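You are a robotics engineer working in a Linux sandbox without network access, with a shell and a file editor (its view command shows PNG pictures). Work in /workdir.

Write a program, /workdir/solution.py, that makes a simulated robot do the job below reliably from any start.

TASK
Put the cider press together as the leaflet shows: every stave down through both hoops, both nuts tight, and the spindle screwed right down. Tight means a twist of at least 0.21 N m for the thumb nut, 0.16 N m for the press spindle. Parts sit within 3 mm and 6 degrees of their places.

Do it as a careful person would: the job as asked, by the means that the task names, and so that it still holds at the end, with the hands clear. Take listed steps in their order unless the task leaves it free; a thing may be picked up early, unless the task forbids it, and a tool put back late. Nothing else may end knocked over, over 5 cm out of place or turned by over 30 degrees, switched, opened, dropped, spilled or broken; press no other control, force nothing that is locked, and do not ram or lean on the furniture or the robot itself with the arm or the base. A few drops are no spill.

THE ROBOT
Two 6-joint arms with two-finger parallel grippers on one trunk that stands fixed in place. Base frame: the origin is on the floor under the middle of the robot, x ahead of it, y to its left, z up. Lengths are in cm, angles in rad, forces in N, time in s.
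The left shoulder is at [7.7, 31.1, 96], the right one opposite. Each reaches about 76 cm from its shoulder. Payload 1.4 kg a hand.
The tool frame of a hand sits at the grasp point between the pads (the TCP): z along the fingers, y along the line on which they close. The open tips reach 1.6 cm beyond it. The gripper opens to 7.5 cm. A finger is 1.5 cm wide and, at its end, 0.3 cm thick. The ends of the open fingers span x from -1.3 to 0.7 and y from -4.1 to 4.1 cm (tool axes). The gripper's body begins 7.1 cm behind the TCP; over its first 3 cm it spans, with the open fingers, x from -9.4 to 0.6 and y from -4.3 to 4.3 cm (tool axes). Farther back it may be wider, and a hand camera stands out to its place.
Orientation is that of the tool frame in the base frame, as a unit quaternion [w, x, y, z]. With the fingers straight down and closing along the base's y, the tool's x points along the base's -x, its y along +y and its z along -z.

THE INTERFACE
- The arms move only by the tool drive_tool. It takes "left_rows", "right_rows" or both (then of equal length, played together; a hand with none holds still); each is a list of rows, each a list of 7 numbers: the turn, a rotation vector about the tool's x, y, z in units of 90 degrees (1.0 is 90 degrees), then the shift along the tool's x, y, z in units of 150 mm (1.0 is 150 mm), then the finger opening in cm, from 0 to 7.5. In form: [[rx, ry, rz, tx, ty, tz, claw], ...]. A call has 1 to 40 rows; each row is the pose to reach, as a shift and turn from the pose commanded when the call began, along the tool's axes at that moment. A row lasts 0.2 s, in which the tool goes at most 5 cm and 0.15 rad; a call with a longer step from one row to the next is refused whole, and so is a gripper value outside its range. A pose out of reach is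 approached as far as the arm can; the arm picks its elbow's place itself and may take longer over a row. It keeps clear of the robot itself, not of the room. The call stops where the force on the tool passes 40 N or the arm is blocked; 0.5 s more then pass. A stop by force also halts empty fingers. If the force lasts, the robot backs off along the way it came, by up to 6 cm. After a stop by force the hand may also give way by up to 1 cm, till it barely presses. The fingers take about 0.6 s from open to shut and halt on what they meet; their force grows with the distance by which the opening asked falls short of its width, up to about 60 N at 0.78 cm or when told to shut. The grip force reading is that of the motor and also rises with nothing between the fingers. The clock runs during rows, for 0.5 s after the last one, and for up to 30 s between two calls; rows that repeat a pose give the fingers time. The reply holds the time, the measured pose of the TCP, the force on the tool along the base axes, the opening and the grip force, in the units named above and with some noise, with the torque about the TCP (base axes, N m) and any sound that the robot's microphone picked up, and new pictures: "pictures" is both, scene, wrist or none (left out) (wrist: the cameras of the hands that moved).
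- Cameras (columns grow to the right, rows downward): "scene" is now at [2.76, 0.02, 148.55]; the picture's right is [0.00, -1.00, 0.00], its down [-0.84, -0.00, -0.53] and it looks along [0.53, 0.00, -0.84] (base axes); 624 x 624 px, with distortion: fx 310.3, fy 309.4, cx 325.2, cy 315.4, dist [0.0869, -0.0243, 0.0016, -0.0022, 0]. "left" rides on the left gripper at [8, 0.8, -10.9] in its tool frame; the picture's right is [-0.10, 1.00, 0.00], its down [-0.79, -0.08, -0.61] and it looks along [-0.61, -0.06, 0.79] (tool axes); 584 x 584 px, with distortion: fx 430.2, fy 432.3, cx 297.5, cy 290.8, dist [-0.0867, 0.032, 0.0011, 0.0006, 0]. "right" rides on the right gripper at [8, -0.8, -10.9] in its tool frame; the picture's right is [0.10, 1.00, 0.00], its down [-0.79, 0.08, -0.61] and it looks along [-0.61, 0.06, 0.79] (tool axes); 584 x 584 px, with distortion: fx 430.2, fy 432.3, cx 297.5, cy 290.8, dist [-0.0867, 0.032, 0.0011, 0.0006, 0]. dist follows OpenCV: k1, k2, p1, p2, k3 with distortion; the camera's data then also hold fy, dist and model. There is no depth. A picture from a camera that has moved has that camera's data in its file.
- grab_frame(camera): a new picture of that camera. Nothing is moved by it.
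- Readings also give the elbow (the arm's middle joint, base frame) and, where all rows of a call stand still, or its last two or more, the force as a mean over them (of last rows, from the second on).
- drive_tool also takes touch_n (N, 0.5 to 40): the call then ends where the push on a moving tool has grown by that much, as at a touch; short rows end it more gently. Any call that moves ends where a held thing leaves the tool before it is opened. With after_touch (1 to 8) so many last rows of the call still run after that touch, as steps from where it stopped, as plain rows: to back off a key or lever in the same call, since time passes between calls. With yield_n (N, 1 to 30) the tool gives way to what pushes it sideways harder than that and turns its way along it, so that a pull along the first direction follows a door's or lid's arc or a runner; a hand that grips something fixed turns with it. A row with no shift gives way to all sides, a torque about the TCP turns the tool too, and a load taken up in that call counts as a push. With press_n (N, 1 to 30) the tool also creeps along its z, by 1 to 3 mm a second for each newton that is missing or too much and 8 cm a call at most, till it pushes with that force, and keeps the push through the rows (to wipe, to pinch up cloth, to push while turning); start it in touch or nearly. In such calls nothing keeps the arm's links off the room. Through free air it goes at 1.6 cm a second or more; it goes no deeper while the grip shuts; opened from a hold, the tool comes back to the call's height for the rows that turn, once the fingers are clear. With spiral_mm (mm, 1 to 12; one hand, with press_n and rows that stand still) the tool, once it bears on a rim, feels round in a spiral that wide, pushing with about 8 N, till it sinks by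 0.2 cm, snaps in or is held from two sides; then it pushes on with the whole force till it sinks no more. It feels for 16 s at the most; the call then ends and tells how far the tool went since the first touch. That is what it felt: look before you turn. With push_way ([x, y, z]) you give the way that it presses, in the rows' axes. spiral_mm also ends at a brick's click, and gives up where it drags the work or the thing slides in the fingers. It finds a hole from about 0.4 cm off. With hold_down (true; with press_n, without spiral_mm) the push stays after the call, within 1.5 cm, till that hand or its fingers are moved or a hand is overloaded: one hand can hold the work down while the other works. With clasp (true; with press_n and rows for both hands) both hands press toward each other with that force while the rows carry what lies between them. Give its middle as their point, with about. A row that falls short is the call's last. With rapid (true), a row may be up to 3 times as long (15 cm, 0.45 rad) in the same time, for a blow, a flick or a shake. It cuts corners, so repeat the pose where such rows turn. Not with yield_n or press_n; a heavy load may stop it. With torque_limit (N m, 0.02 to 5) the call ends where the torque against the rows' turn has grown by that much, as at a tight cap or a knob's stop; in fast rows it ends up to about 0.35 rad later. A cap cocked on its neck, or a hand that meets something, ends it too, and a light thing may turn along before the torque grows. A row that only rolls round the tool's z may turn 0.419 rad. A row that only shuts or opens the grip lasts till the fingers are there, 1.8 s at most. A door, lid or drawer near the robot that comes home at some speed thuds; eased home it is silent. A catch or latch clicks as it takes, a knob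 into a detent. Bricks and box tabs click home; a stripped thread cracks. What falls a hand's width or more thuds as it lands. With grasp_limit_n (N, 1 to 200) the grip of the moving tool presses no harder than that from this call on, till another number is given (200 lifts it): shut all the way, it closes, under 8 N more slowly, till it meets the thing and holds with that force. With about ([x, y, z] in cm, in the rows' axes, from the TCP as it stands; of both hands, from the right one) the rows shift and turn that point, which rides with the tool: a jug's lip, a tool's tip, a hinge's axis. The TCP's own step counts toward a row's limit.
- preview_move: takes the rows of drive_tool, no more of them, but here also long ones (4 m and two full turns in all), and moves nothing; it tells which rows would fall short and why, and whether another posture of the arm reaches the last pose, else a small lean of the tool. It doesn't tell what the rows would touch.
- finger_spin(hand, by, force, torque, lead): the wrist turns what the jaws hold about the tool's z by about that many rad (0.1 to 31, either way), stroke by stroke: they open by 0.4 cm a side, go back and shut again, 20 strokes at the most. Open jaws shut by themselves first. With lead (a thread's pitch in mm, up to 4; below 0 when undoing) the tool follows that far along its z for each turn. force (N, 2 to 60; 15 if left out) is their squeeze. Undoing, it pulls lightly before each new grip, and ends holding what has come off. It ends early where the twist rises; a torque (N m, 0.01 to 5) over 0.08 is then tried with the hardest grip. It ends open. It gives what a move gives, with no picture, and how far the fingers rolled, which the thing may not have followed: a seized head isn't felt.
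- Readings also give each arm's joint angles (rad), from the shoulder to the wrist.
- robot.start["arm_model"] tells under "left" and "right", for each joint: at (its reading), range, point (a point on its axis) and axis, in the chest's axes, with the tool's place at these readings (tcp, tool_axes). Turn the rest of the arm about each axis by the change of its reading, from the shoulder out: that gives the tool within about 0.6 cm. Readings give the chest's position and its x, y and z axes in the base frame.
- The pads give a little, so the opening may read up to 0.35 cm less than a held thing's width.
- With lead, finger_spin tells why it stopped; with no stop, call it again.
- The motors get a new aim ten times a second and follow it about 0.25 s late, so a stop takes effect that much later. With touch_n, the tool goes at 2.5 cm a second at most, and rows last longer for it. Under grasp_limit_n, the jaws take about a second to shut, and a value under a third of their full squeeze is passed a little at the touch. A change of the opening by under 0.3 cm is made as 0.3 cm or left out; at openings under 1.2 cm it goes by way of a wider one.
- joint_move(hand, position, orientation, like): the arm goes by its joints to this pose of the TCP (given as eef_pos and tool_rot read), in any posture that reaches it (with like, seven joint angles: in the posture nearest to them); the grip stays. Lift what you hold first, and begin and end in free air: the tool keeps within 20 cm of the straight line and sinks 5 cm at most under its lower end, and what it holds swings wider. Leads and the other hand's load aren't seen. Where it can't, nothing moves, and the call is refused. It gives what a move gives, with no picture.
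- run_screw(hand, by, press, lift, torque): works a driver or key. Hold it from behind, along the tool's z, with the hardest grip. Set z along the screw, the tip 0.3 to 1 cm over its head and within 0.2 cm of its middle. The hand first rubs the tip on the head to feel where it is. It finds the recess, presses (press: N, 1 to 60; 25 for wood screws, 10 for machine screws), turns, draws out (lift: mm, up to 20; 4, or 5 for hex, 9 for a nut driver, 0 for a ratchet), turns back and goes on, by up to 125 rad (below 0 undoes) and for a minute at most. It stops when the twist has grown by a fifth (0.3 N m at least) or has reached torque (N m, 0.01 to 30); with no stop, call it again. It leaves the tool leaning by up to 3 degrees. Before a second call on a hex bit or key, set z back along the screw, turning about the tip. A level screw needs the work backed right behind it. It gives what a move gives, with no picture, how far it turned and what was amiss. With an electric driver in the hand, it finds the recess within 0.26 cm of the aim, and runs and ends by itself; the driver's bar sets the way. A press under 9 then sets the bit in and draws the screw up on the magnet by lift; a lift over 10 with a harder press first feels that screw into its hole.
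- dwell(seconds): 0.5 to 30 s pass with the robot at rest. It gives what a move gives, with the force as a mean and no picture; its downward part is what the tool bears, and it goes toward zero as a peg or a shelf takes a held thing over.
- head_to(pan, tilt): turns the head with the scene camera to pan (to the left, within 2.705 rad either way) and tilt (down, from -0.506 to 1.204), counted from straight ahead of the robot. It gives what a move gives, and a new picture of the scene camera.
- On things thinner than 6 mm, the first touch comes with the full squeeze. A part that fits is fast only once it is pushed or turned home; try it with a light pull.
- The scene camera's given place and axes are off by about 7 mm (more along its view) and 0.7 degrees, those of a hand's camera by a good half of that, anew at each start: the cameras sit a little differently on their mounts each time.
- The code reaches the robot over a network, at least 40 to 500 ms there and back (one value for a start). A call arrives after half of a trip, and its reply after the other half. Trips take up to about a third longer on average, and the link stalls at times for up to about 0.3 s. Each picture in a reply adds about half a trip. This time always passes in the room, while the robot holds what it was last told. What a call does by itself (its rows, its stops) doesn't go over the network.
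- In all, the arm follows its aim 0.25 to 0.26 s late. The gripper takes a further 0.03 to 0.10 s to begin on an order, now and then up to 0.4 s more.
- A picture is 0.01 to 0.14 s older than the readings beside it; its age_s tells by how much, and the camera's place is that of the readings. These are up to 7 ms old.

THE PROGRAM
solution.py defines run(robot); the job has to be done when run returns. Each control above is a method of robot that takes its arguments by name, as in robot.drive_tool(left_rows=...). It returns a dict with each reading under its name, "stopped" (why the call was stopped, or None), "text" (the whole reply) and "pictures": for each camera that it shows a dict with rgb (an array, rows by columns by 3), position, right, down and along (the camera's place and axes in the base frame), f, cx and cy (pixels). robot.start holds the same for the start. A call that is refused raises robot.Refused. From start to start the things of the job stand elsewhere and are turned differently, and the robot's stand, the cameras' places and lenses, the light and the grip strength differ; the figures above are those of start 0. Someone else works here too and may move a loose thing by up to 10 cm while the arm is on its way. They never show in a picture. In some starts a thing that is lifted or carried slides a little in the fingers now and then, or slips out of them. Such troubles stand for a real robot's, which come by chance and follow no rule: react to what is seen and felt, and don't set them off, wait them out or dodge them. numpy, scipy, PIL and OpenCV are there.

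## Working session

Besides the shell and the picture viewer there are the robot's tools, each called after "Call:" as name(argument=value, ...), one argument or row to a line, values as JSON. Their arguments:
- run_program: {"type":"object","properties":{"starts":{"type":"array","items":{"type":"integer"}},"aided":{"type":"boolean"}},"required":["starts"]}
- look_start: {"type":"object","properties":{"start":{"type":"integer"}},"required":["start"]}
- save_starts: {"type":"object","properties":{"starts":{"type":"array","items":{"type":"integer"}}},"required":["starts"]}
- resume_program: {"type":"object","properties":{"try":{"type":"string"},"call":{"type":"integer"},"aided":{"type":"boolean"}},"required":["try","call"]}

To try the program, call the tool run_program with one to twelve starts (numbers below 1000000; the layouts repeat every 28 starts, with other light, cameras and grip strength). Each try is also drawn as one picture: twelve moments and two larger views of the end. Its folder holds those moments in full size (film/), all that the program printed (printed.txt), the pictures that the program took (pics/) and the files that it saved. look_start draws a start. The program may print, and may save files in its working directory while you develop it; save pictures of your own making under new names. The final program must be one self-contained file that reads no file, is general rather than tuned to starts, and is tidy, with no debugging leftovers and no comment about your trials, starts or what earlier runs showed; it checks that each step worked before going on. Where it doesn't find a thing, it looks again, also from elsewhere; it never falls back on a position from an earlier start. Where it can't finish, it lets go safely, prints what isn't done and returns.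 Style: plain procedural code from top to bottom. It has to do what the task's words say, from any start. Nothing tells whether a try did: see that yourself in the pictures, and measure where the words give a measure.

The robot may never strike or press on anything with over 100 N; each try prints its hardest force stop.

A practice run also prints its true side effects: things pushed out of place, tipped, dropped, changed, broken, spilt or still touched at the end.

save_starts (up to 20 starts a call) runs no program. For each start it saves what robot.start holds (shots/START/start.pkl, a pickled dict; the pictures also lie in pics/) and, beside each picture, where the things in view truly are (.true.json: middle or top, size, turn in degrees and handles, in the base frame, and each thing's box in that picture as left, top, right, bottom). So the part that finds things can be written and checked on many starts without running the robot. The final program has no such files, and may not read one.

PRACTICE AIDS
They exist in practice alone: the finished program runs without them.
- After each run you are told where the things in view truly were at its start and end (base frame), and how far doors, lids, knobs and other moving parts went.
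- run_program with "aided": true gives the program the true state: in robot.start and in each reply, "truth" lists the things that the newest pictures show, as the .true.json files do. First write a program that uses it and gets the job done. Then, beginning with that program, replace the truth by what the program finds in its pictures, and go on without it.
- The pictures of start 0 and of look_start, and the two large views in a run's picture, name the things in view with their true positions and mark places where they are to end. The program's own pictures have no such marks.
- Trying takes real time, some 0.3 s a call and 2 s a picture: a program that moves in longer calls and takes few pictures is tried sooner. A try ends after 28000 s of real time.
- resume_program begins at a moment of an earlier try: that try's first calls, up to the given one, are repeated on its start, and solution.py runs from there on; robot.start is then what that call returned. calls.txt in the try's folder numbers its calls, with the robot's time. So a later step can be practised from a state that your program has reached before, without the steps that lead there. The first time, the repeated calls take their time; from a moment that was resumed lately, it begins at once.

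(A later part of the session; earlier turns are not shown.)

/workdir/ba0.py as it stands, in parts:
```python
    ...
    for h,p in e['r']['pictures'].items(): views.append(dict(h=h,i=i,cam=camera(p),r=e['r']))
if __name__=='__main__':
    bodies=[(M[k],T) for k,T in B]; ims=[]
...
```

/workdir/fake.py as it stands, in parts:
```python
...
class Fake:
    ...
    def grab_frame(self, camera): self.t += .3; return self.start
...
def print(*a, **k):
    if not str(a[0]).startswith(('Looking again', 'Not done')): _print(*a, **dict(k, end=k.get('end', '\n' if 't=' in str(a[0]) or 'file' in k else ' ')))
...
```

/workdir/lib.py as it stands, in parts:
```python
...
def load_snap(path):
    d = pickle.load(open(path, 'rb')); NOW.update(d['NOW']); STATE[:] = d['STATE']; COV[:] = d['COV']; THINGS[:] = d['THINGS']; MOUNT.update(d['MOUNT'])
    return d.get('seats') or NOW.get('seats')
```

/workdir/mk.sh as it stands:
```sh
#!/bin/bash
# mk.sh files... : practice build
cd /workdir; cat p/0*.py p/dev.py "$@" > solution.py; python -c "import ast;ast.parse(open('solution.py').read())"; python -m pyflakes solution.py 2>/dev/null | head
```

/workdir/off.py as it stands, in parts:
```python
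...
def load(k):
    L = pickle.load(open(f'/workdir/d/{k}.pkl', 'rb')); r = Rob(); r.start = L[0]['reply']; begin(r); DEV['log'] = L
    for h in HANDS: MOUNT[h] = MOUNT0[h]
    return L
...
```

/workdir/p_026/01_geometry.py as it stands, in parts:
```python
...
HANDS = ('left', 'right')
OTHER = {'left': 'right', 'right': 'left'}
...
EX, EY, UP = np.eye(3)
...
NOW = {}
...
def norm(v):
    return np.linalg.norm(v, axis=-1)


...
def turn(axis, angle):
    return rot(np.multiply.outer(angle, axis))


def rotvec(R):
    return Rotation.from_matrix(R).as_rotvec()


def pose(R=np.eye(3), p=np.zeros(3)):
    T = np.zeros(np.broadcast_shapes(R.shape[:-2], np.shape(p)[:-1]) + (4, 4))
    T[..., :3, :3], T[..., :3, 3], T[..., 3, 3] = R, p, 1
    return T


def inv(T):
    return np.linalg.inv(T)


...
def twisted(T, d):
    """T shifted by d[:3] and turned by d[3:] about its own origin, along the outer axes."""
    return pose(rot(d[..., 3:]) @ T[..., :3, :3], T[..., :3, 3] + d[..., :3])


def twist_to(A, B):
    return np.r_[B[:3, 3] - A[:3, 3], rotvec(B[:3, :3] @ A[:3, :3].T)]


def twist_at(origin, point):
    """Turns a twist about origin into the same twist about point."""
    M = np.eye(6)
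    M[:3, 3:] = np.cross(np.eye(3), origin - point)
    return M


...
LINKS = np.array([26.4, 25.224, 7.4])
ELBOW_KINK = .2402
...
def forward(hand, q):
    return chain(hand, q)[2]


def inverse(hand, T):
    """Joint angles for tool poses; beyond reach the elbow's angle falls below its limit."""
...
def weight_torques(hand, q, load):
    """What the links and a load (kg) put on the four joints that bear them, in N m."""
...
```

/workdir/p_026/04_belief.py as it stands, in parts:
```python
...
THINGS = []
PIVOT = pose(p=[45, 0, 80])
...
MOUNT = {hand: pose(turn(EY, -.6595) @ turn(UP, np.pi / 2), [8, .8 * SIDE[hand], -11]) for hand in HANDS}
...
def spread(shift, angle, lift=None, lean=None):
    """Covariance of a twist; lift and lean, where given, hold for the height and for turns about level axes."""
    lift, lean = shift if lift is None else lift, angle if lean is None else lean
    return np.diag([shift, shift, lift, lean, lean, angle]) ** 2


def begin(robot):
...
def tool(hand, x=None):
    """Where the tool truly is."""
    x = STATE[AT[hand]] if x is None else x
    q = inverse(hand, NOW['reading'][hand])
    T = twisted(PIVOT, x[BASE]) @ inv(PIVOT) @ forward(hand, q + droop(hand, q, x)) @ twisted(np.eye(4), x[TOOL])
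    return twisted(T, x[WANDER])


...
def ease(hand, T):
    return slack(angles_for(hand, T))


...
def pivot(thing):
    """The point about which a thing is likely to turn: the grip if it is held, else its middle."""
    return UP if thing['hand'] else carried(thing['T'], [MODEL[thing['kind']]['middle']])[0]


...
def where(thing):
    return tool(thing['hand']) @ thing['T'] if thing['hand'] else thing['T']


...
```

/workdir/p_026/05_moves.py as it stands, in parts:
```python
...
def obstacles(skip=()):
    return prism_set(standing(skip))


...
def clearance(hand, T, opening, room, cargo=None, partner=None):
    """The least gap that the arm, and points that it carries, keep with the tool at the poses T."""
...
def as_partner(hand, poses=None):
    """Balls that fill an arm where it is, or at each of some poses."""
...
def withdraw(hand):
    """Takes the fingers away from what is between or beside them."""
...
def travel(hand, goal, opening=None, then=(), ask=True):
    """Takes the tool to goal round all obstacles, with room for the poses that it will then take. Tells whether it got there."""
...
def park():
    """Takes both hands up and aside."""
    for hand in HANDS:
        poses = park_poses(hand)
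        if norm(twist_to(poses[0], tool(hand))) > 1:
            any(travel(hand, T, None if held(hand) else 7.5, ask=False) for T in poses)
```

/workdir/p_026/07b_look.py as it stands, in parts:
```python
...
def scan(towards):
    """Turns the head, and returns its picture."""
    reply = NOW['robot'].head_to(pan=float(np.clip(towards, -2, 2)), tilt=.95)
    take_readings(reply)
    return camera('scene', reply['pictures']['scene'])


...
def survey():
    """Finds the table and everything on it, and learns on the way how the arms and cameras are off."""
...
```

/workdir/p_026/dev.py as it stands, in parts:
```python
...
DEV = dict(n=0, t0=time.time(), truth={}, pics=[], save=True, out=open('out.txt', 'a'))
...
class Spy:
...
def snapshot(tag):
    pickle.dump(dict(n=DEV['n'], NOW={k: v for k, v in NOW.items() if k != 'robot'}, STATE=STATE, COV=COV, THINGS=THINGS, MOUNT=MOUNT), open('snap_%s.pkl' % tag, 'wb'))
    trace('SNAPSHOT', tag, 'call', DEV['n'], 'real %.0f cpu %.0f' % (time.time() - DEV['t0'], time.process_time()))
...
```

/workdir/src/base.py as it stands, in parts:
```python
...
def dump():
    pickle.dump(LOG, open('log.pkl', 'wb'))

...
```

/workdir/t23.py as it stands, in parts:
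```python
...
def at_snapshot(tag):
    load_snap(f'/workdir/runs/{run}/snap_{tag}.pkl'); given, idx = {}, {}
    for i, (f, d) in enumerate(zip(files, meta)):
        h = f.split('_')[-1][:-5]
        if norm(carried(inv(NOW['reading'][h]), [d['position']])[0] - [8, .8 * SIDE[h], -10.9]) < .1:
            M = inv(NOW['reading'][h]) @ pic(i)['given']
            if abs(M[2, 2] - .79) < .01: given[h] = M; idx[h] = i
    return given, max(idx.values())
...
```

```bash
cd /workdir && sed -i 's/\[8, .8 \* SIDE\[h\], -10.9\]) < .1:/[7.98, .8 * SIDE[h], -10.95]) < .15:/' t23.py && export OMP_NUM_THREADS=1; printf '%s\n' 112 121 138 119 126 117 | xargs -P 2 -I{} python t23.py 026_start{} 2>&1 | tail -8
cat > t24.py <<'E'
exec(open('lib.py').read())
for run in sys.argv[1:]:
    D = pickle.load(open(f'/workdir/d/free_026_start{run}.pkl', 'rb'))
    for h in HANDS:
        d = [o for o in D if o['hand'] == h]
        E = np.array([twist_to(o['read'], o['cam'] @ inv(o['mount'])) for o in d]); U = np.array([twist_at(o['cam'][:3, 3], o['read'][:3, 3]) @ o['u'] for o in d])
        print(run, h, len(d), 'true-read mean', E[:, :3].mean(0), 'sd', E[:, :3].std(0), 'rot', np.degrees(norm(E[:, 3:])).mean().round(1), '| vs model rms', np.sqrt((U[:, :3] ** 2).mean(0)), 'max', norm(U[:, :3]).max().round(2))
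E
python t24.py 112 121 138 119 126 117
```

```text
026_start112 119 [41, 78]
026_start121 99 [31, 68]
026_start119 80 [31, 49]
026_start138 99 [44, 55]
026_start117 57 [35, 22]
026_start126 73 [52, 21]
112 left 41 true-read mean [-0.43 1.96 -0.69] sd [0.28 0.42 0.43] rot 3.7 | vs model rms [0.24 0.10 0.07] max 0.5
112 right 78 true-read mean [-0.42 1.25 0.69] sd [0.39 0.45 0.31] rot 6.4 | vs model rms [0.34 0.11 0.14] max 1.28
121 left 31 true-read mean [-0.48 -0.02 -0.23] sd [0.09 0.12 0.20] rot 1.8 | vs model rms [0.07 0.09 0.11] max 0.41
121 right 68 true-read mean [-0.27 -0.82 -0.31] sd [0.13 0.21 0.24] rot 2.5 | vs model rms [0.11 0.08 0.12] max 0.25
138 left 44 true-read mean [-1.81 0.56 -0.20] sd [0.31 0.18 0.20] rot 3.4 | vs model rms [0.10 0.12 0.07] max 0.31
138 right 55 true-read mean [-1.09 -1.00 -2.36] sd [0.65 0.40 0.26] rot 7.0 | vs model rms [1.12 0.15 0.25] max 1.69
119 left 31 true-read mean [-0.43 0.09 -0.10] sd [0.11 0.12 0.12] rot 1.9 | vs model rms [0.06 0.12 0.07] max 0.29
119 right 49 true-read mean [-0.40 -0.39 0.07] sd [0.10 0.07 0.10] rot 1.4 | vs model rms [0.11 0.18 0.07] max 0.36
126 left 52 true-read mean [-1.47 0.44 -0.49] sd [0.10 0.07 0.14] rot 1.7 | vs model rms [0.08 0.10 0.06] max 0.28
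126 right 21 true-read mean [-1.45 -0.13 -0.21] sd [0.07 0.11 0.15] rot 3.0 | vs model rms [0.04 0.16 0.06] max 0.37
117 left 35 true-read mean [-0.92 0.81 -1.09] sd [0.45 0.38 0.47] rot 7.4 | vs model rms [0.09 0.12 0.08] max 0.27
117 right 22 true-read mean [-0.53 -1.22 -0.40] sd [0.06 0.14 0.13] rot 4.1 | vs model rms [0.05 0.14 0.02] max 0.26
```

```bash
cd /workdir && cat > t25.py <<'E'
exec(open('lib.py').read())
from scipy.optimize import least_squares
def model_T(h, q, p, parts):
    tq = weight_torques(h, q, 0.); k = 0; dq = np.zeros_like(q); g = lambda name: p[parts[name]] if name in parts else None
    dq = dq + g('zeros') + np.insert(g('give') * tq, [0, 4], 0, -1)
    if 'play' in parts: dq = dq + np.insert(g('play') * np.tanh(tq / .1), [0, 4], 0, -1)
    if 'scale' in parts: dq = dq + g('scale') * (q - [0, .5, 1.5, .5, 0, 0])
    global LINKS
    keep = LINKS
    if 'links' in parts: LINKS = LINKS + g('links')
    T = forward(h, q + dq); LINKS = keep
    T = T @ twisted(np.eye(4), g('tool'))
    return twisted(PIVOT, g('base')) @ inv(PIVOT) @ T
PRI = dict(base=[2] * 3 + [.03] * 3, zeros=[.03, .03, .03, .08, .08, .08], give=[.003, .006, .01, .015], tool=[.1] * 3 + [.004] * 3, play=[.02] * 4, scale=[.03] * 6, links=[.5] * 3)
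def fit(d, h, names, over={}):
    pri = dict(PRI, **over); parts, k = {}, 0
    for n in names: parts[n] = slice(k, k + len(pri[n])); k += len(pri[n])
    sig = np.concatenate([pri[n] for n in names]); q = inverse(h, np.array([o['read'] for o in d])); C = np.array([o['cam'] for o in d]); M = d[0]['mount']
    W = np.array([np.linalg.cholesky(inv(inv(o['info'] + np.eye(6)) + spread(.04, .0012))).T for o in d])
    def err(x):
        T = model_T(h, q, x * sig, parts) @ M
        return np.c_[C[:, :3, 3] - T[:, :3, 3], rotvec(C[:, :3, :3] @ np.swapaxes(T[:, :3, :3], 1, 2))]
    r = least_squares(lambda x: np.r_[(W @ err(x)[..., None]).ravel(), x], np.zeros(k), loss='soft_l1', f_scale=2)
    e = err(r.x); return r.cost, np.sqrt((e[:, :3] ** 2).sum(1).mean()), norm(e[:, :3]).max(), {n: (r.x * sig)[parts[n]] for n in names}
if __name__ == '__main__':
  for run, h in [('112', 'right'), ('138', 'right'), ('117', 'left'), ('112', 'left'), ('138', 'left'), ('121', 'right')]:
    d = [o for o in pickle.load(open(f'/workdir/d/free_026_start{run}.pkl', 'rb')) if o['hand'] == h]; b = ['base', 'zeros', 'give', 'tool']
    print(run, h, len(d))
    for label, names, over in [('now', b, {}), ('toolfree', b, dict(tool=[1.5] * 3 + [.08] * 3)), ('play', b + ['play'], {}), ('scale', b + ['scale'], {}), ('links', b + ['links'], {})]:
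        c, rms, mx, p = fit(d, h, names, over)
        print('  %-8s cost %.0f rms %.2f max %.2f' % (label, c, rms, mx), 'zeros', np.degrees(p['zeros']).round(1), 'tool', p['tool'][:3], np.degrees(p['tool'][3:]).round(1), *(([np.degrees(p[names[-1]]) if label == 'play' else p[names[-1]]]) if len(names) > 4 else []))
E
OMP_NUM_THREADS=1 python t25.py | sed -E 's/(\.[0-9])0/\1/g'
```

```text
112 right 78
  now      cost 518 rms 0.3 max 1.25 zeros [0.7 -0.9 2.3 -5.7 -0.4 -0.7] tool [-0.05 -0.16 -0.45] [-0.0 0.4 0.0]
  toolfree cost 508 rms 0.29 max 1.23 zeros [0.7 -0.9 2.2 -5.6 -0.5 -0.4] tool [-0.12 -0.22 -0.57] [-0.0 0.4 -0.3]
  play     cost 501 rms 0.3 max 1.28 zeros [0.7 -0.8 1.5 -5.3 -0.3 -0.9] tool [-0.17 -0.13 -0.51] [-0.1 0.1 0.0] [-0.35 0.64 -0.28 0.39]
  scale    cost 432 rms 0.26 max 1.08 zeros [0.5 6.6 -1.6 -5.4 -0.3 -0.7] tool [-0.12 -0.09 -0.14] [-0.2 0.2 0.0] [0.01 0.12 0.0 -0.0 0.01 0.01]
  links    cost 487 rms 0.26 max 1.01 zeros [0.6 -1.0 2.5 -5.3 -0.4 -0.9] tool [0.05 -0.1 -0.33] [-0.2 0.2 0.0] [0.61 -0.15 0.03]
138 right 55
  now      cost 1136 rms 0.48 max 1.05 zeros [0.5 -0.8 0.3 6.7 0.7 3.3] tool [-0.86 0.32 0.09] [0.8 -0.5 -0.1]
  toolfree cost 1106 rms 0.47 max 1.03 zeros [0.5 -1.7 0.2 7.0 0.6 1.8] tool [-1.23 0.56 0.01] [1.0 -0.7 1.4]
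  play     cost 1120 rms 0.46 max 1.02 zeros [0.5 -0.8 0.3 6.2 0.8 3.3] tool [-1.08 0.4 0.12] [0.7 -0.7 -0.1] [-0.35 0.13 0.32 0.66]
  scale    cost 880 rms 0.41 max 0.8 zeros [1.4 2.8 -0.5 5.0 -0.5 2.6] tool [-0.44 1.12 -0.28] [0.8 0.6 -0.1] [-0.05 0.02 -0.0 0.0 -0.0 -0.03]
  links    cost 944 rms 0.41 max 0.81 zeros [0.4 -1.2 3.9 6.9 0.1 3.0] tool [-0.28 1.22 0.03] [0.6 0.7 -0.1] [-0.66 -0.24 -1.74]
117 left 35
  now      cost 132 rms 0.12 max 0.22 zeros [0.0 -0.2 0.7 5.9 0.4 -4.9] tool [-0.14 0.11 -0.21] [-0.2 0.1 -0.0]
  toolfree cost 127 rms 0.12 max 0.22 zeros [0.0 -0.2 0.7 5.9 0.4 -2.5] tool [-0.17 -0.08 -0.3] [-0.2 0.1 -2.5]
  play     cost 130 rms 0.12 max 0.22 zeros [0.0 -0.2 0.7 5.4 0.4 -4.9] tool [-0.15 0.1 -0.22] [-0.2 0.1 -0.0] [-0.07 0.3 0.41 0.14]
  scale    cost 113 rms 0.11 max 0.24 zeros [0.1 0.1 0.4 6.2 0.4 -4.9] tool [-0.05 0.12 0.02] [-0.2 0.1 -0.1] [0.0 0.01 0.01 -0.0 -0.02 0.0]
  links    cost 120 rms 0.11 max 0.23 zeros [0.1 -0.2 0.9 5.8 0.4 -4.9] tool [-0.08 0.11 0.02] [-0.2 0.1 -0.1] [0.07 0.27 -0.21]
112 left 41
  now      cost 191 rms 0.14 max 0.31 zeros [0.9 0.0 -0.4 3.9 1.9 1.0] tool [-0.09 -0.03 0.18] [-0.1 0.1 0.0]
  toolfree cost 188 rms 0.14 max 0.3 zeros [0.9 0.1 -0.4 3.9 1.9 0.5] tool [-0.08 0.0 0.23] [-0.1 0.1 0.5]
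  play     cost 171 rms 0.15 max 0.32 zeros [0.9 -0.0 0.2 3.4 1.8 1.0] tool [-0.16 -0.06 0.18] [-0.1 -0.0 0.0] [-0.02 0.11 0.21 0.44]
  scale    cost 174 rms 0.13 max 0.27 zeros [0.8 0.1 -1.5 4.4 1.9 1.1] tool [0.03 -0.06 0.05] [-0.0 0.4 0.0] [-0.01 -0.01 -0.01 -0.01 0.0 -0.01]
  links    cost 175 rms 0.13 max 0.27 zeros [0.9 0.1 -0.5 4.0 1.9 1.1] tool [0.0 -0.05 0.08] [-0.0 0.2 0.0] [-0.46 -0.03 -0.01]
138 left 44
  now      cost 521 rms 0.28 max 0.71 zeros [-0.2 -0.8 0.2 3.5 -2.5 1.1] tool [0.04 0.12 0.18] [0.0 -0.1 -0.0]
  toolfree cost 518 rms 0.28 max 0.72 zeros [-0.2 -0.6 0.1 3.5 -2.5 0.6] tool [0.06 0.16 0.24] [0.0 -0.1 0.5]
  play     cost 506 rms 0.28 max 0.69 zeros [-0.2 -0.5 0.2 3.1 -2.5 1.1] tool [0.01 0.1 0.18] [0.1 -0.2 -0.0] [-0.21 0.09 0.49 0.31]
  scale    cost 453 rms 0.26 max 0.68 zeros [-0.2 -1.5 0.0 3.9 -2.5 1.0] tool [0.05 0.14 0.31] [-0.1 -0.2 -0.0] [0.0 -0.0 0.01 0.0 -0.01 0.0]
  links    cost 506 rms 0.26 max 0.6 zeros [-0.2 -0.5 -0.4 3.7 -2.5 1.1] tool [0.04 0.14 0.28] [0.0 -0.1 -0.0] [0.46 -0.01 -0.11]
121 right 68
  now      cost 175 rms 0.12 max 0.24 zeros [-0.5 0.7 -1.7 3.6 -0.7 -2.7] tool [-0.09 -0.01 -0.09] [-0.2 -0.1 -0.0]
  toolfree cost 173 rms 0.12 max 0.24 zeros [-0.5 0.6 -1.7 3.6 -0.7 -1.4] tool [-0.11 -0.11 -0.11] [-0.2 -0.1 -1.3]
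  play     cost 158 rms 0.12 max 0.24 zeros [-0.5 0.7 -1.5 1.6 -0.7 -2.9] tool [-0.12 -0.03 -0.08] [-0.2 -0.2 0.0] [0.3 -0.64 2.12 0.33]
  scale    cost 157 rms 0.11 max 0.25 zeros [-0.5 1.6 -1.5 3.3 -0.9 -2.5] tool [-0.08 -0.01 -0.01] [-0.0 -0.1 -0.0] [-0.0 0.01 0.0 0.0 -0.01 0.0]
  links    cost 174 rms 0.12 max 0.23 zeros [-0.5 0.5 -1.4 3.5 -0.7 -2.7] tool [-0.07 -0.02 -0.03] [-0.2 -0.1 -0.0] [0.04 0.08 0.08]
```

```bash
cd /workdir && python - <<'E'
s=open('t25.py').read()
s=s.replace("    T = T @ twisted(np.eye(4), g('tool'))","    if 'spin' in parts: T = pose(forward(h, q + dq + g('spin'))[..., :3, :3], T[..., :3, 3])\n    T = T @ twisted(np.eye(4), g('tool'))")
s=s.replace("links=[.5] * 3)","links=[.5] * 3, spin=[.003,.003,.003,.08,.08,.08])")
s=s.replace("[('now', b, {}), ('toolfree', b, dict(tool=[1.5] * 3 + [.08] * 3)), ('play', b + ['play'], {}), ('scale', b + ['scale'], {}), ('links', b + ['links'], {})]","[('now', b, {}), ('spin', b + ['spin'], {})]")
s=s.replace("label == 'play'","label in ('play','spin')")
s=s.replace("return r.cost,","DEV['e'] = e; return r.cost,")
s+="""
        if run=='138' and label=='spin': print(' '.join('%d%s:%.1f,%.1f' % (o['i'], o['tag'][0], *e[:2]) for o, e in list(zip(d, DEV['e']))[::2]))
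"""
open('t25.py','w').write(s)
E
OMP_NUM_THREADS=1 python t25.py | sed -E 's/(\.[0-9])0/\1/g'
```

```text
112 right 78
  now      cost 518 rms 0.3 max 1.25 zeros [0.7 -0.9 2.3 -5.7 -0.4 -0.7] tool [-0.05 -0.16 -0.45] [-0.0 0.4 0.0]
  spin     cost 497 rms 0.28 max 1.12 zeros [0.4 -2.3 2.0 -6.6 -1.0 -3.0] tool [-0.01 -0.03 -0.28] [0.1 0.2 0.0] [0.89 0.0 0.0 1.53 0.73 2.45]
138 right 55
  now      cost 1136 rms 0.48 max 1.05 zeros [0.5 -0.8 0.3 6.7 0.7 3.3] tool [-0.86 0.32 0.09] [0.8 -0.5 -0.1]
  spin     cost 1065 rms 0.47 max 0.83 zeros [0.6 -0.0 3.1 9.6 4.5 13.6] tool [-1.6 0.03 -0.1] [1.0 0.1 -0.0] [-0.04 -0.0 -0.0 -3.52 -5.12 -9.89]
29h:-0.1,0.0 33h:-0.1,0.0 37h:-0.2,0.0 42h:-0.2,0.0 46h:-0.2,0.0 51h:-0.5,0.2 55h:-0.5,0.2 60h:0.2,0.3 64h:0.3,0.3 69h:-0.1,0.0 73h:-0.1,0.0 78h:0.8,-0.3 82h:0.7,-0.3 87h:0.8,-0.3 91h:0.7,-0.3 96h:0.6,-0.0 100h:0.6,-0.0 105h:0.6,-0.1 109h:0.6,-0.1 114h:0.6,-0.1 118h:0.6,-0.1 123s:0.0,0.1 127s:0.0,0.1 182b:-0.0,0.2 186b:-0.1,0.2 213n:0.1,0.1 217n:0.1,0.1 228n:-0.4,0.0
117 left 35
  now      cost 132 rms 0.12 max 0.22 zeros [0.0 -0.2 0.7 5.9 0.4 -4.9] tool [-0.14 0.11 -0.21] [-0.2 0.1 -0.0]
  spin     cost 127 rms 0.12 max 0.23 zeros [0.1 -0.4 -0.0 5.6 0.9 -3.4] tool [-0.12 -0.02 -0.1] [-0.2 0.1 -0.0] [-0.15 0.0 0.0 0.44 -0.56 -1.59]
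112 left 41
  now      cost 191 rms 0.14 max 0.31 zeros [0.9 0.0 -0.4 3.9 1.9 1.0] tool [-0.09 -0.03 0.18] [-0.1 0.1 0.0]
  spin     cost 186 rms 0.13 max 0.29 zeros [0.8 0.4 -0.1 4.4 1.5 0.2] tool [-0.09 -0.01 0.13] [-0.0 0.2 0.0] [0.35 -0.0 -0.0 -0.57 0.43 0.93]
138 left 44
  now      cost 521 rms 0.28 max 0.71 zeros [-0.2 -0.8 0.2 3.5 -2.5 1.1] tool [0.04 0.12 0.18] [0.0 -0.1 -0.0]
  spin     cost 513 rms 0.28 max 0.71 zeros [-0.2 -0.5 0.7 3.8 -2.9 2.6] tool [0.04 0.01 0.13] [-0.0 -0.1 -0.0] [-0.22 -0.0 -0.0 -0.4 0.52 -1.75]
38h:0.2,0.1 47h:0.1,0.0 59h:0.3,0.2 63h:0.2,0.1 67h:0.3,-0.0 70h:0.0,0.1 74h:0.0,0.0 81h:0.0,0.1 92h:0.1,0.0 126s:-0.1,-0.0 131p:0.1,0.1 135p:-0.0,0.1 139p:-0.2,0.0 172b:-0.6,-0.0 176b:-0.7,-0.1 189n:-0.0,-0.2 212n:-0.1,-0.2 216n:-0.2,-0.2 220n:-0.1,-0.3 222n:0.1,-0.0 224n:0.1,-0.0 226n:0.1,-0.0
121 right 68
  now      cost 175 rms 0.12 max 0.24 zeros [-0.5 0.7 -1.7 3.6 -0.7 -2.7] tool [-0.09 -0.01 -0.09] [-0.2 -0.1 -0.0]
  spin     cost 163 rms 0.12 max 0.26 zeros [-0.5 1.5 -0.5 4.0 -1.0 -2.6] tool [-0.12 -0.01 -0.17] [-0.3 -0.0 -0.0] [-0.22 -0.0 -0.0 -0.87 0.4 -0.25]
```

```bash
cd /workdir && cat > t26.py <<'E'
exec(open('lib.py').read())
for run, h in [('138', 'right'), ('112', 'right')]:
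    d = [o for o in pickle.load(open(f'/workdir/d/free_026_start{run}.pkl', 'rb')) if o['hand'] == h]; last = np.zeros(6); print(run)
    for o in d:
        q = inverse(h, o['read'])
        if norm(q - last) < .35: continue
        last = q; e = twist_to(o['read'], o['cam'] @ inv(o['mount'])); B = turn(UP, q[0])
        print(o['i'], o['tag'][:2], 'q', np.degrees(q).round().astype(int), 'pitch', int(np.degrees(q[1:4].sum() - ELBOW_KINK)), 'e', (e[:3] @ B).round(1), 'rot', np.degrees(e[3:] @ B).round(1), 'w %.2f' % o['w'])
E
OMP_NUM_THREADS=1 python t26.py | sed -E 's/(\.[0-9])0/\1/g; s/ +/ /g' | head -64
```

```text
138
29 ho q [ 45 62 40 16 -17 -14] pitch 104 e [-1.4 0.2 -2.8] rot [1.5 6.9 -0.7] w 0.48
51 ho q [ 26 70 33 29 -60 -46] pitch 118 e [-2.0 0.7 -2.0] rot [0.7 8.3 -0.3] w 0.44
60 ho q [58 50 45 36 0 -1] pitch 116 e [-1.5 -0.3 -2.4] rot [1.0 6.1 -1.0] w 0.48
69 ho q [58 27 98 -7 1 -1] pitch 103 e [-1.2 -0.5 -2.6] rot [1.3 6.0 -0.7] w 0.44
78 ho q [ 39 51 60 14 -34 -28] pitch 111 e [-1.1 -0.4 -2.2] rot [1.0 7.0 -0.9] w 0.41
96 ho q [ 50 37 66 29 -14 -17] pitch 118 e [-1.5 -0.4 -2.1] rot [0.9 6.3 -1.0] w 0.42
123 st q [ 43 60 44 22 -33 -28] pitch 111 e [-1.8 0.3 -2.4] rot [1.3 7.4 -0.5] w 0.52
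182 be q [ 33 53 33 42 -35 -31] pitch 113 e [-2.0 0.9 -2.4] rot [1.3 7.6 0.2] w 0.51
228 nu q [62 52 33 47 16 16] pitch 119 e [-1.9 -0.2 -2.3] rot [0.9 5.7 0.1] w 0.51
112
37 ho q [ -7 25 96 48 -55 -68] pitch 154 e [-0.5 0.5 0.6] rot [-0.6 -6.6 1.1] w 0.45
85 ho q [ 24 39 86 13 -26 -20] pitch 123 e [-0.3 2.1 1.3] rot [-1.3 -5.4 1.2] w 0.35
88 ho q [ 5 38 64 65 -40 -59] pitch 152 e [0.1 1.3 0.4] rot [-0.9 -6.2 1.4] w 0.44
188 st q [30 39 72 37 7 11] pitch 134 e [0.2 2.4 1.0] rot [-1.0 -4.9 1.4] w 0.37
202 pl q [ 17 42 50 67 -16 -26] pitch 145 e [0.9 1.4 0.4] rot [-1.0 -5.4 1.1] w 0.5
209 pl q [ 16 34 76 49 -16 -27] pitch 145 e [0.0 1.8 0.8] rot [-1.2 -5.8 1.3] w 0.5
215 sl q [39 5 92 48 15 18] pitch 130 e [0.4 2.8 1.3] rot [-0.9 -5.0 1.4] w 0.5
232 be q [ 19 38 63 55 -8 -11] pitch 141 e [0.3 1.6 0.7] rot [-1.0 -5.5 1.2] w 0.56
247 nu q [21 22 89 35 2 4] pitch 131 e [-0.1 2.0 1.3] rot [-1.0 -5.3 1.4] w 0.52
248 nu q [ 12 47 52 70 -38 -63] pitch 155 e [0.7 1.4 0.1] rot [-0.6 -5.9 1.5] w 0.52
249 nu q [ 20 14 106 15 -2 0] pitch 121 e [-0.4 1.9 1.6] rot [-1.2 -5.4 1.3] w 0.52
250 nu q [ 9 53 45 80 -50 -79] pitch 164 e [0.9 1.2 -0.4] rot [-0.5 -5.9 1.3] w 0.53
251 nu q [ 20 14 107 14 -2 0] pitch 121 e [-0.4 1.9 1.6] rot [-1.2 -5.4 1.3] w 0.52
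252 nu q [ 9 54 44 81 -50 -80] pitch 164 e [0.9 1.2 -0.4] rot [-0.5 -5.9 1.3] w 0.53
```

```bash
cd /workdir && cat > t27.py <<'E'
exec(open('lib.py').read())
for run in ('112','138','121'):
  for tag in ('survey','pan','hoop','stave','plunger','sleeve','beam','nut'):
    load_snap(f'/workdir/runs/026_start{run}/snap_{tag}.pkl')
    h='right'; j=np.delete(NOW['reply'][h+'_joint angles'],2); q=inverse(h,NOW['reading'][h])
    j2=j.copy(); j2[4]=j[4]-np.pi/2
    print(run,tag,np.degrees(q).round().astype(int),'joint-inverse',np.degrees(j2-q).round(1), 'fk-read', twist_to(NOW['reading'][h], forward(h,j2))[:3])
E
OMP_NUM_THREADS=1 python t27.py | sed -E 's/(\.[0-9])0/\1/g; s/ +/ /g'
```

```text
112 survey [ 7 36 75 72 18 84] joint-inverse [-0.1 0.1 -0.1 0.0 -0.0 -0.1] fk-read [0.02 -0.04 -0.02]
112 pan [ 26 33 56 79 -7 -19] joint-inverse [0.1 -0.1 0.1 -0.1 0.1 0.0] fk-read [-0.04 0.03 0.01]
112 hoop [35 45 72 50 41 64] joint-inverse [-0.1 -0.0 -0.1 0.1 -0.0 0.1] fk-read [0.04 -0.04 0.07]
112 stave [ 2 32 73 62 -41 -61] joint-inverse [0.0 0.2 -0.2 0.2 -0.0 -0.1] fk-read [0.02 0.01 -0.03]
112 plunger [31 34 85 29 8 11] joint-inverse [0.1 -0.0 0.1 -0.1 0.1 -0.0] fk-read [-0.04 0.01 -0.02]
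112 sleeve [ 16 35 75 49 -16 -27] joint-inverse [-0.0 -0.0 -0.0 -0.1 0.0 -0.0] fk-read [0.06 -0.03 0.01]
112 beam [39 5 92 48 15 18] joint-inverse [-0.0 0.0 -0.1 0.1 0.1 0.1] fk-read [0.01 -0.03 0.01]
112 nut [ 18 33 67 57 -8 -12] joint-inverse [0.1 -0.2 0.2 -0.2 0.1 0.1] fk-read [0.01 0.04 0.06]
138 survey [ 9 11 109 48 -18 -72] joint-inverse [0.1 -0.0 -0.0 -0.0 -0.0 -0.0] fk-read [0.02 0.04 0.04]
138 pan [ 9 11 109 49 -18 -72] joint-inverse [0.1 -0.1 0.1 -0.1 0.0 0.0] fk-read [-0.03 0.04 0.0]
138 hoop [ 38 51 34 41 -37 -32] joint-inverse [0.0 0.0 -0.1 0.0 -0.1 0.1] fk-read [-0.03 0.03 0.01]
138 stave [ 50 37 66 29 -14 -17] joint-inverse [0.0 -0.0 0.1 -0.0 -0.0 0.1] fk-read [-0.04 0.01 -0.05]
138 plunger [ 43 60 44 22 -33 -28] joint-inverse [-0.0 -0.0 -0.0 0.1 -0.1 -0.0] fk-read [-0.02 -0.0 0.06]
138 sleeve [ 42 53 38 28 -17 -13] joint-inverse [-0.0 0.1 -0.3 0.2 -0.0 -0.0] fk-read [0.02 -0.01 -0.01]
138 beam [55 45 52 20 1 -1] joint-inverse [-0.0 -0.0 0.1 0.1 0.0 0.0] fk-read [0.02 -0.07 -0.1]
138 nut [ 33 52 33 41 -35 -30] joint-inverse [-0.1 0.1 -0.2 0.1 -0.1 0.0] fk-read [0.02 -0.02 0.01]
121 survey [ 9 49 30 69 13 24] joint-inverse [0.0 -0.1 0.2 -0.1 -0.0 -0.1] fk-read [-0.01 0.03 0.01]
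121 pan [-54 -9 105 56 2 3] joint-inverse [-0.0 0.1 0.0 0.0 -0.1 -0.0] fk-read [-0.01 0.0 -0.05]
121 hoop [ 32 32 92 20 -23 -30] joint-inverse [0.0 0.0 -0.2 0.2 -0.0 -0.0] fk-read [0.0 0.05 0.06]
121 stave [ 22 -7 124 18 -17 -16] joint-inverse [-0.0 0.0 -0.0 -0.0 -0.1 -0.1] fk-read [0.0 0.03 -0.01]
121 plunger [ 22 -7 124 18 -17 -16] joint-inverse [0.1 0.1 -0.1 0.0 0.1 -0.0] fk-read [0.0 0.03 -0.01]
121 sleeve [26 36 71 47 -1 0] joint-inverse [-0.0 -0.1 0.1 -0.1 0.0 0.0] fk-read [0.01 -0.02 0.03]
121 beam [35 10 93 29 1 4] joint-inverse [-0.0 -0.0 -0.1 0.0 -0.0 0.0] fk-read [0.02 -0.02 0.05]
121 nut [ 19 38 57 63 -25 -48] joint-inverse [0.1 0.0 -0.1 0.0 -0.0 0.0] fk-read [-0.02 0.05 0.0]
```

```bash
cd /workdir && cat > t28.py <<'E'
src = open('t25.py').read().split("if __name__")[0]
exec(src.replace("loss='soft_l1', f_scale=2", "loss='linear'"))
for run, h in [('112', 'right'), ('138', 'right'), ('117', 'left'), ('112', 'left')]:
    D = [o for o in pickle.load(open(f'/workdir/d/free_026_start{run}.pkl', 'rb')) if o['hand'] == h]; b = ['base', 'zeros', 'give', 'tool']
    d = []; last = np.zeros(6)
    for o in D:
        q = inverse(h, o['read'])
        if norm(q - last) > .15 and o['w'] > .42: d.append(o); last = q
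    print(run, h, len(d))
    loose = dict(base=[8] * 3 + [.01] * 3, zeros=[.03, .3, .3, .3, .08, .08])
    for label, names, over in [('now', b, {}), ('loose', b, loose), ('give', b, dict(give=[.03, .06, .1, .1])), ('links', b + ['links'], dict(links=[4] * 3, base=[8] * 3 + [.01] * 3)), ('scale', b + ['scale'], dict(scale=[.2] * 6))]:
        c, rms, mx, p = fit(d, h, names, over)
        print('  %-6s cost %.0f rms %.2f max %.2f' % (label, c, rms, mx), 'zeros', np.degrees(p['zeros']).round(1), 'base', p['base'][:3].round(1), 'give', np.degrees(p['give']).round(1), *([p[names[-1]]] if len(names) > 4 else []))
E
OMP_NUM_THREADS=1 python t28.py | sed -E 's/(\.[0-9])0/\1/g'
```

```text
112 right 15
  now    cost 311 rms 0.29 max 0.64 zeros [0.7 -2.4 4.8 -8.3 0.0 -1.1] base [-1.5 1.0 0.8] give [0.2 -0.3 0.8 -0.3]
  loose  cost 304 rms 0.29 max 0.63 zeros [0.3 -2.6 5.8 -8.4 -0.0 -1.1] base [-1.6 1.3 0.7] give [0.2 -0.5 0.9 -0.4]
  give   cost 309 rms 0.29 max 0.64 zeros [0.7 -2.5 5.4 -8.4 -0.0 -1.1] base [-1.5 1.0 0.7] give [0.2 -0.4 0.9 -0.4]
  links  cost 203 rms 0.23 max 0.48 zeros [0.3 -2.3 1.9 -7.5 0.0 -1.1] base [-2.3 1.0 -0.1] give [0.1 0.2 0.1 -0.4] [1.26 -0.26 0.53]
  scale  cost 254 rms 0.26 max 0.5 zeros [0.3 2.0 3.6 -7.4 -0.2 -1.0] base [-0.9 1.0 0.8] give [-0.4 0.1 0.2 0.0] [0.02 0.08 0.0 -0.0 -0.0 0.01]
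138 right 8
  now    cost 368 rms 0.4 max 0.59 zeros [0.1 -0.8 2.5 7.3 0.8 2.0] base [0.6 0.1 -0.8] give [0.1 -0.6 0.6 -1.6]
  loose  cost 366 rms 0.4 max 0.59 zeros [0.4 -1.4 3.3 7.3 0.8 2.0] base [0.7 -0.1 -1.1] give [0.1 -0.8 0.6 -1.8]
  give   cost 362 rms 0.41 max 0.59 zeros [0.1 -0.9 3.5 6.9 0.8 2.1] base [0.6 0.0 -0.8] give [0.1 -0.8 0.9 -2.1]
  links  cost 238 rms 0.26 max 0.41 zeros [0.3 -0.2 4.1 7.6 0.3 1.9] base [2.2 1.6 -0.5] give [0.2 -0.9 -0.6 0.3] [-0.85 -0.14 -1.64]
  scale  cost 191 rms 0.26 max 0.47 zeros [1.4 0.5 0.4 6.1 -0.4 1.6] base [0.1 0.6 -0.3] give [0.2 -0.6 0.7 1.7] [-0.05 -0.02 -0.0 -0.01 -0.0 -0.04]
117 left 11
  now    cost 47 rms 0.12 max 0.21 zeros [0.0 -0.2 0.2 5.9 0.4 -4.9] base [1.5 -0.8 0.2] give [0.1 0.0 0.3 1.5]
  loose  cost 48 rms 0.12 max 0.21 zeros [-0.1 -0.3 0.2 5.9 0.4 -4.9] base [1.6 -0.6 0.0] give [0.1 0.0 0.4 1.4]
  give   cost 45 rms 0.12 max 0.2 zeros [0.0 -0.2 0.5 5.9 0.4 -4.9] base [1.6 -0.8 0.2] give [0.1 -0.0 0.5 2.1]
  links  cost 39 rms 0.1 max 0.16 zeros [-0.0 -0.6 0.5 5.6 0.4 -4.8] base [1.3 -0.5 0.2] give [0.1 0.1 0.2 1.2] [0.18 0.34 -0.03]
  scale  cost 33 rms 0.09 max 0.15 zeros [0.2 0.5 -0.2 5.9 0.4 -4.9] base [1.5 -0.8 0.5] give [0.0 0.1 0.4 -0.3] [0.0 0.02 0.01 0.0 -0.02 0.0]
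112 left 9
  now    cost 59 rms 0.15 max 0.23 zeros [1.0 0.1 0.4 3.3 1.9 1.1] base [0.7 1.4 0.1] give [0.0 -0.0 -0.1 0.5]
  loose  cost 59 rms 0.14 max 0.23 zeros [0.9 0.0 0.5 3.3 1.9 1.1] base [0.7 1.5 0.0] give [0.0 -0.0 -0.0 0.5]
  give   cost 59 rms 0.15 max 0.23 zeros [1.0 0.1 0.4 3.3 1.9 1.1] base [0.7 1.4 0.1] give [0.0 -0.0 -0.1 0.6]
  links  cost 50 rms 0.13 max 0.21 zeros [0.8 -0.5 0.1 3.7 1.9 1.0] base [1.3 1.3 0.3] give [0.1 -0.0 0.2 0.5] [-0.46 -0.14 0.13]
  scale  cost 49 rms 0.13 max 0.19 zeros [0.7 -0.1 -0.9 4.9 1.9 0.8] base [0.5 1.6 -0.8] give [0.1 -0.1 -0.6 0.6] [-0.01 -0.01 -0.01 -0.02 0.0 -0.01]
```

```bash
cd /workdir && for r in 112 138 117; do grep "truth-belief" runs/026_start$r/out.txt | grep -o "pan \[.*" | awk 'NR%25==10' | tr '\n' ' '; echo; done; cat > t29.py <<'E'
src = open('t25.py').read().split("if __name__")[0]
exec(src)
import re
for run, h in [('112', 'right'), ('138', 'right'), ('117', 'left')]:
    D = [o for o in pickle.load(open(f'/workdir/d/free_026_start{run}.pkl', 'rb')) if o['hand'] == h]
    d = []; last = np.zeros(6)
    for o in D:
        q = inverse(h, o['read'])
        if norm(q - last) > .2 and o['w'] > .42: d.append(o); last = q
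    q = inverse(h, np.array([o['read'] for o in d])); T = np.array([o['cam'] @ inv(o['mount']) for o in d])
    f = lambda x: forward(h, q + np.r_[x[0], 0, 0, x[1:4]])
    r = least_squares(lambda x: rotvec(T[:, :3, :3] @ np.swapaxes(turn(EY, x[4]) @ turn(EX, x[5]) @ f(x)[:, :3, :3], 1, 2)).ravel(), np.zeros(6))
    print(run, h, np.degrees(r.x).round(1), 'rot rms deg', np.degrees(np.sqrt((r.fun ** 2).mean())).round(2))
    F = f(r.x * [0, 1, 1, 1, 0, 0]); B = turn(UP, q[:, 0])
    for i in np.argsort(q[:, 2]): print('  ', d[i]['tag'][:2], np.degrees(q[i]).round().astype(int), 'wrist effect', ((F[i] - d[i]['read'])[:3, 3] @ B[i]).round(1), 'rest', ((T[i] - F[i])[:3, 3]).round(1))
E
OMP_NUM_THREADS=1 python t29.py | sed -E 's/(\.[0-9])0/\1/g; s/ +/ /g'
```

```text
pan [0.44 -1.31 0.11] pan [0.51 -1.19 0.11] pan [0.50 -1.20 0.11] pan [0.44 -1.17 0.11] pan [0.42 -1.14 0.10] 
pan [1.46 -0.70 0.06] pan [1.70 -0.78 0.02] pan [1.71 -0.75 0.01] pan [2.03 -0.81 0.01] 
pan [0.74 1.03 0.12] pan [0.74 1.02 0.12] pan [0.78 0.96 0.11] 
112 right [0.6 -5.5 -0.1 -0.8 -0.1 -0.7] rot rms deg 0.15
 nu [ 9 54 44 81 -50 -80] wrist effect [2.1 0.0 0.1] rest [-1.4 1.0 -0.5]
 nu [ 9 53 45 80 -50 -79] wrist effect [2.1 0.0 0.1] rest [-1.4 1.0 -0.5]
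 pl [ 17 42 50 67 -16 -26] wrist effect [2.3 -0.0 0.6] rest [-1.8 1.0 -0.2]
 nu [ 12 47 52 70 -38 -63] wrist effect [2.2 0.0 0.4] rest [-1.7 1.0 -0.3]
 be [ 19 38 63 55 -8 -11] wrist effect [2.2 -0.0 0.7] rest [-2.4 0.9 -0.0]
 ho [ 5 38 64 65 -40 -59] wrist effect [2.2 0.0 0.4] rest [-2.2 1.1 0.0]
 ho [ 2 32 73 63 -41 -61] wrist effect [2.2 0.0 0.4] rest [-2.6 1.0 0.3]
 pl [ 16 34 76 49 -16 -27] wrist effect [2.3 -0.0 0.6] rest [-2.7 1.1 0.2]
 st [31 33 85 29 8 11] wrist effect [2.1 -0.0 1.0] rest [-2.8 1.0 0.0]
 nu [21 22 89 35 2 4] wrist effect [2.1 -0.0 1.1] rest [-2.8 1.1 0.2]
 sl [39 5 92 48 15 18] wrist effect [2.0 -0.0 1.1] rest [-3.0 1.2 0.2]
 ho [ -7 25 96 48 -55 -68] wrist effect [2.0 0.0 0.4] rest [-2.4 0.8 0.2]
 nu [ 20 14 106 15 -2 0] wrist effect [1.9 -0.0 1.4] rest [-2.8 1.1 0.2]
 nu [ 20 14 107 14 -2 0] wrist effect [1.9 -0.0 1.4] rest [-2.8 1.0 0.2]
138 right [1.7 7.2 2.0 1.4 0.6 1.7] rot rms deg 0.25
 be [ 33 53 33 42 -35 -31] wrist effect [-2.1 -0.4 -2.0] rest [-0.7 1.1 -0.4]
 nu [62 52 33 47 16 16] wrist effect [-2.6 -0.5 -1.6] rest [0.0 0.7 -0.7]
 ho [ 26 70 33 29 -60 -46] wrist effect [-1.7 -0.3 -1.7] rest [-0.7 0.8 -0.3]
 ho [ 45 62 40 16 -17 -14] wrist effect [-2.0 -0.5 -2.3] rest [-0.1 0.9 -0.5]
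 st [ 43 60 44 22 -33 -28] wrist effect [-2.0 -0.4 -2.1] rest [-0.4 0.8 -0.3]
 ho [58 50 45 36 0 -1] wrist effect [-2.5 -0.5 -1.8] rest [0.4 1.0 -0.6]
 ho [ 50 37 66 29 -14 -17] wrist effect [-2.5 -0.5 -1.8] rest [0.6 0.8 -0.3]
 ho [58 27 98 -7 1 -1] wrist effect [-2.0 -0.5 -2.3] rest [0.5 0.7 -0.4]
117 left [0.2 5.5 0.3 -4.6 0.3 0.1] rot rms deg 0.21
 ho [-37 35 60 70 12 55] wrist effect [-2.6 -0.3 -0.3] rest [1.2 -0.3 -0.3]
 ho [-51 41 60 53 -24 -43] wrist effect [-2.0 -0.3 -0.6] rest [1.0 -0.3 -0.5]
 ho [-37 35 68 62 12 55] wrist effect [-2.6 -0.3 -0.3] rest [1.1 -0.4 -0.3]
 ho [-53 38 72 45 -24 -46] wrist effect [-2.0 -0.3 -0.6] rest [1.1 -0.2 -0.4]
 ho [-35 33 77 55 12 57] wrist effect [-2.7 -0.3 -0.3] rest [1.0 -0.5 -0.3]
 ho [-51 33 81 59 -31 -83] wrist effect [-2.0 -0.1 -0.1] rest [1.0 -0.3 -0.4]
 ho [-43 33 82 31 -13 -19] wrist effect [-2.0 -0.4 -0.9] rest [1.1 -0.2 -0.4]
 ho [-41 31 82 30 5 14] wrist effect [-2.3 -0.4 -0.9] rest [1.0 -0.4 -0.4]
 st [-66 0 115 31 -34 -41] wrist effect [-1.7 -0.3 -0.9] rest [0.9 -0.1 -0.5]
 be [-17 -26 117 43 20 28] wrist effect [-2.1 -0.4 -1.3] rest [0.8 -0.1 -0.4]
 pl [-35 -29 119 41 -2 3] wrist effect [-1.9 -0.4 -1.4] rest [0.7 -0.1 -0.5]
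```

```bash
cd /workdir
cat > p/x9.py <<'E'


def run(robot):
    robot = Spy(robot); begin(robot); DEV['save'] = False
    survey(); park(); cam = scan(0.); truth = DEV['last_truth']; snapshot('survey')
    log = []; rng = np.random.default_rng(1)
    targets = np.array([pivot(t) for t in THINGS if t['kind'] in ('pan', 'rack', 'hoop') and not t['lost']])
    for hand in HANDS:
        n = 40000
        q = np.c_[rng.uniform(-1.4, 1.4, n), rng.uniform(-.6, 1.4, n), np.where(rng.random(n) < .6, rng.uniform(.46, 1.3, n), rng.uniform(1.3, 2.3, n)), rng.uniform(-.6, 1.45, n), rng.uniform(-1, 1, n), rng.uniform(-1.7, 1.7, n)]
        T = forward(hand, q); C = T @ MOUNT[hand]
        P = np.einsum('nkj,nji->nki', targets - C[:, None, :3, 3], C[:, :3, :3])
        good = ((P[..., 2] > 14) & (P[..., 2] < 42) & (np.abs(P[..., 0] / P[..., 2]) < .35) & (np.abs(P[..., 1] / P[..., 2] + .2) < .25)).any(1) & (ease(hand, T) > .03) & (T[:, 2, 3] > 82) & (np.abs(T[:, 2, 1]) < .6)
        i = np.flatnonzero(good)[:1500]; i = i[clearance(hand, T[i], 7.5, obstacles(), partner=as_partner(OTHER[hand])) > 2.9]
        bins = np.digitize(q[i, 2], [.6, .75, .9, 1.1, 1.4, 1.8]); i = np.concatenate([i[bins == b][:6] for b in range(7)])
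        left = list(i); at = inverse(hand, tool(hand))
        while left:
            k = min(left, key=lambda k: norm(q[k] - at)); left.remove(k); at = q[k]
            if travel(hand, T[k], 7.5):
                r = robot.grab_frame(camera=hand); log.append(dict(hand=hand, read=NOW['reading'][hand], picture=r['pictures'][hand], truth=r.get('truth')))
        park()
    pickle.dump(dict(log=log, truth=truth), open('log.pkl', 'wb'))
    print(len(log))
E
./mk.sh p/x9.py && echo ok
```

```text
ok
```

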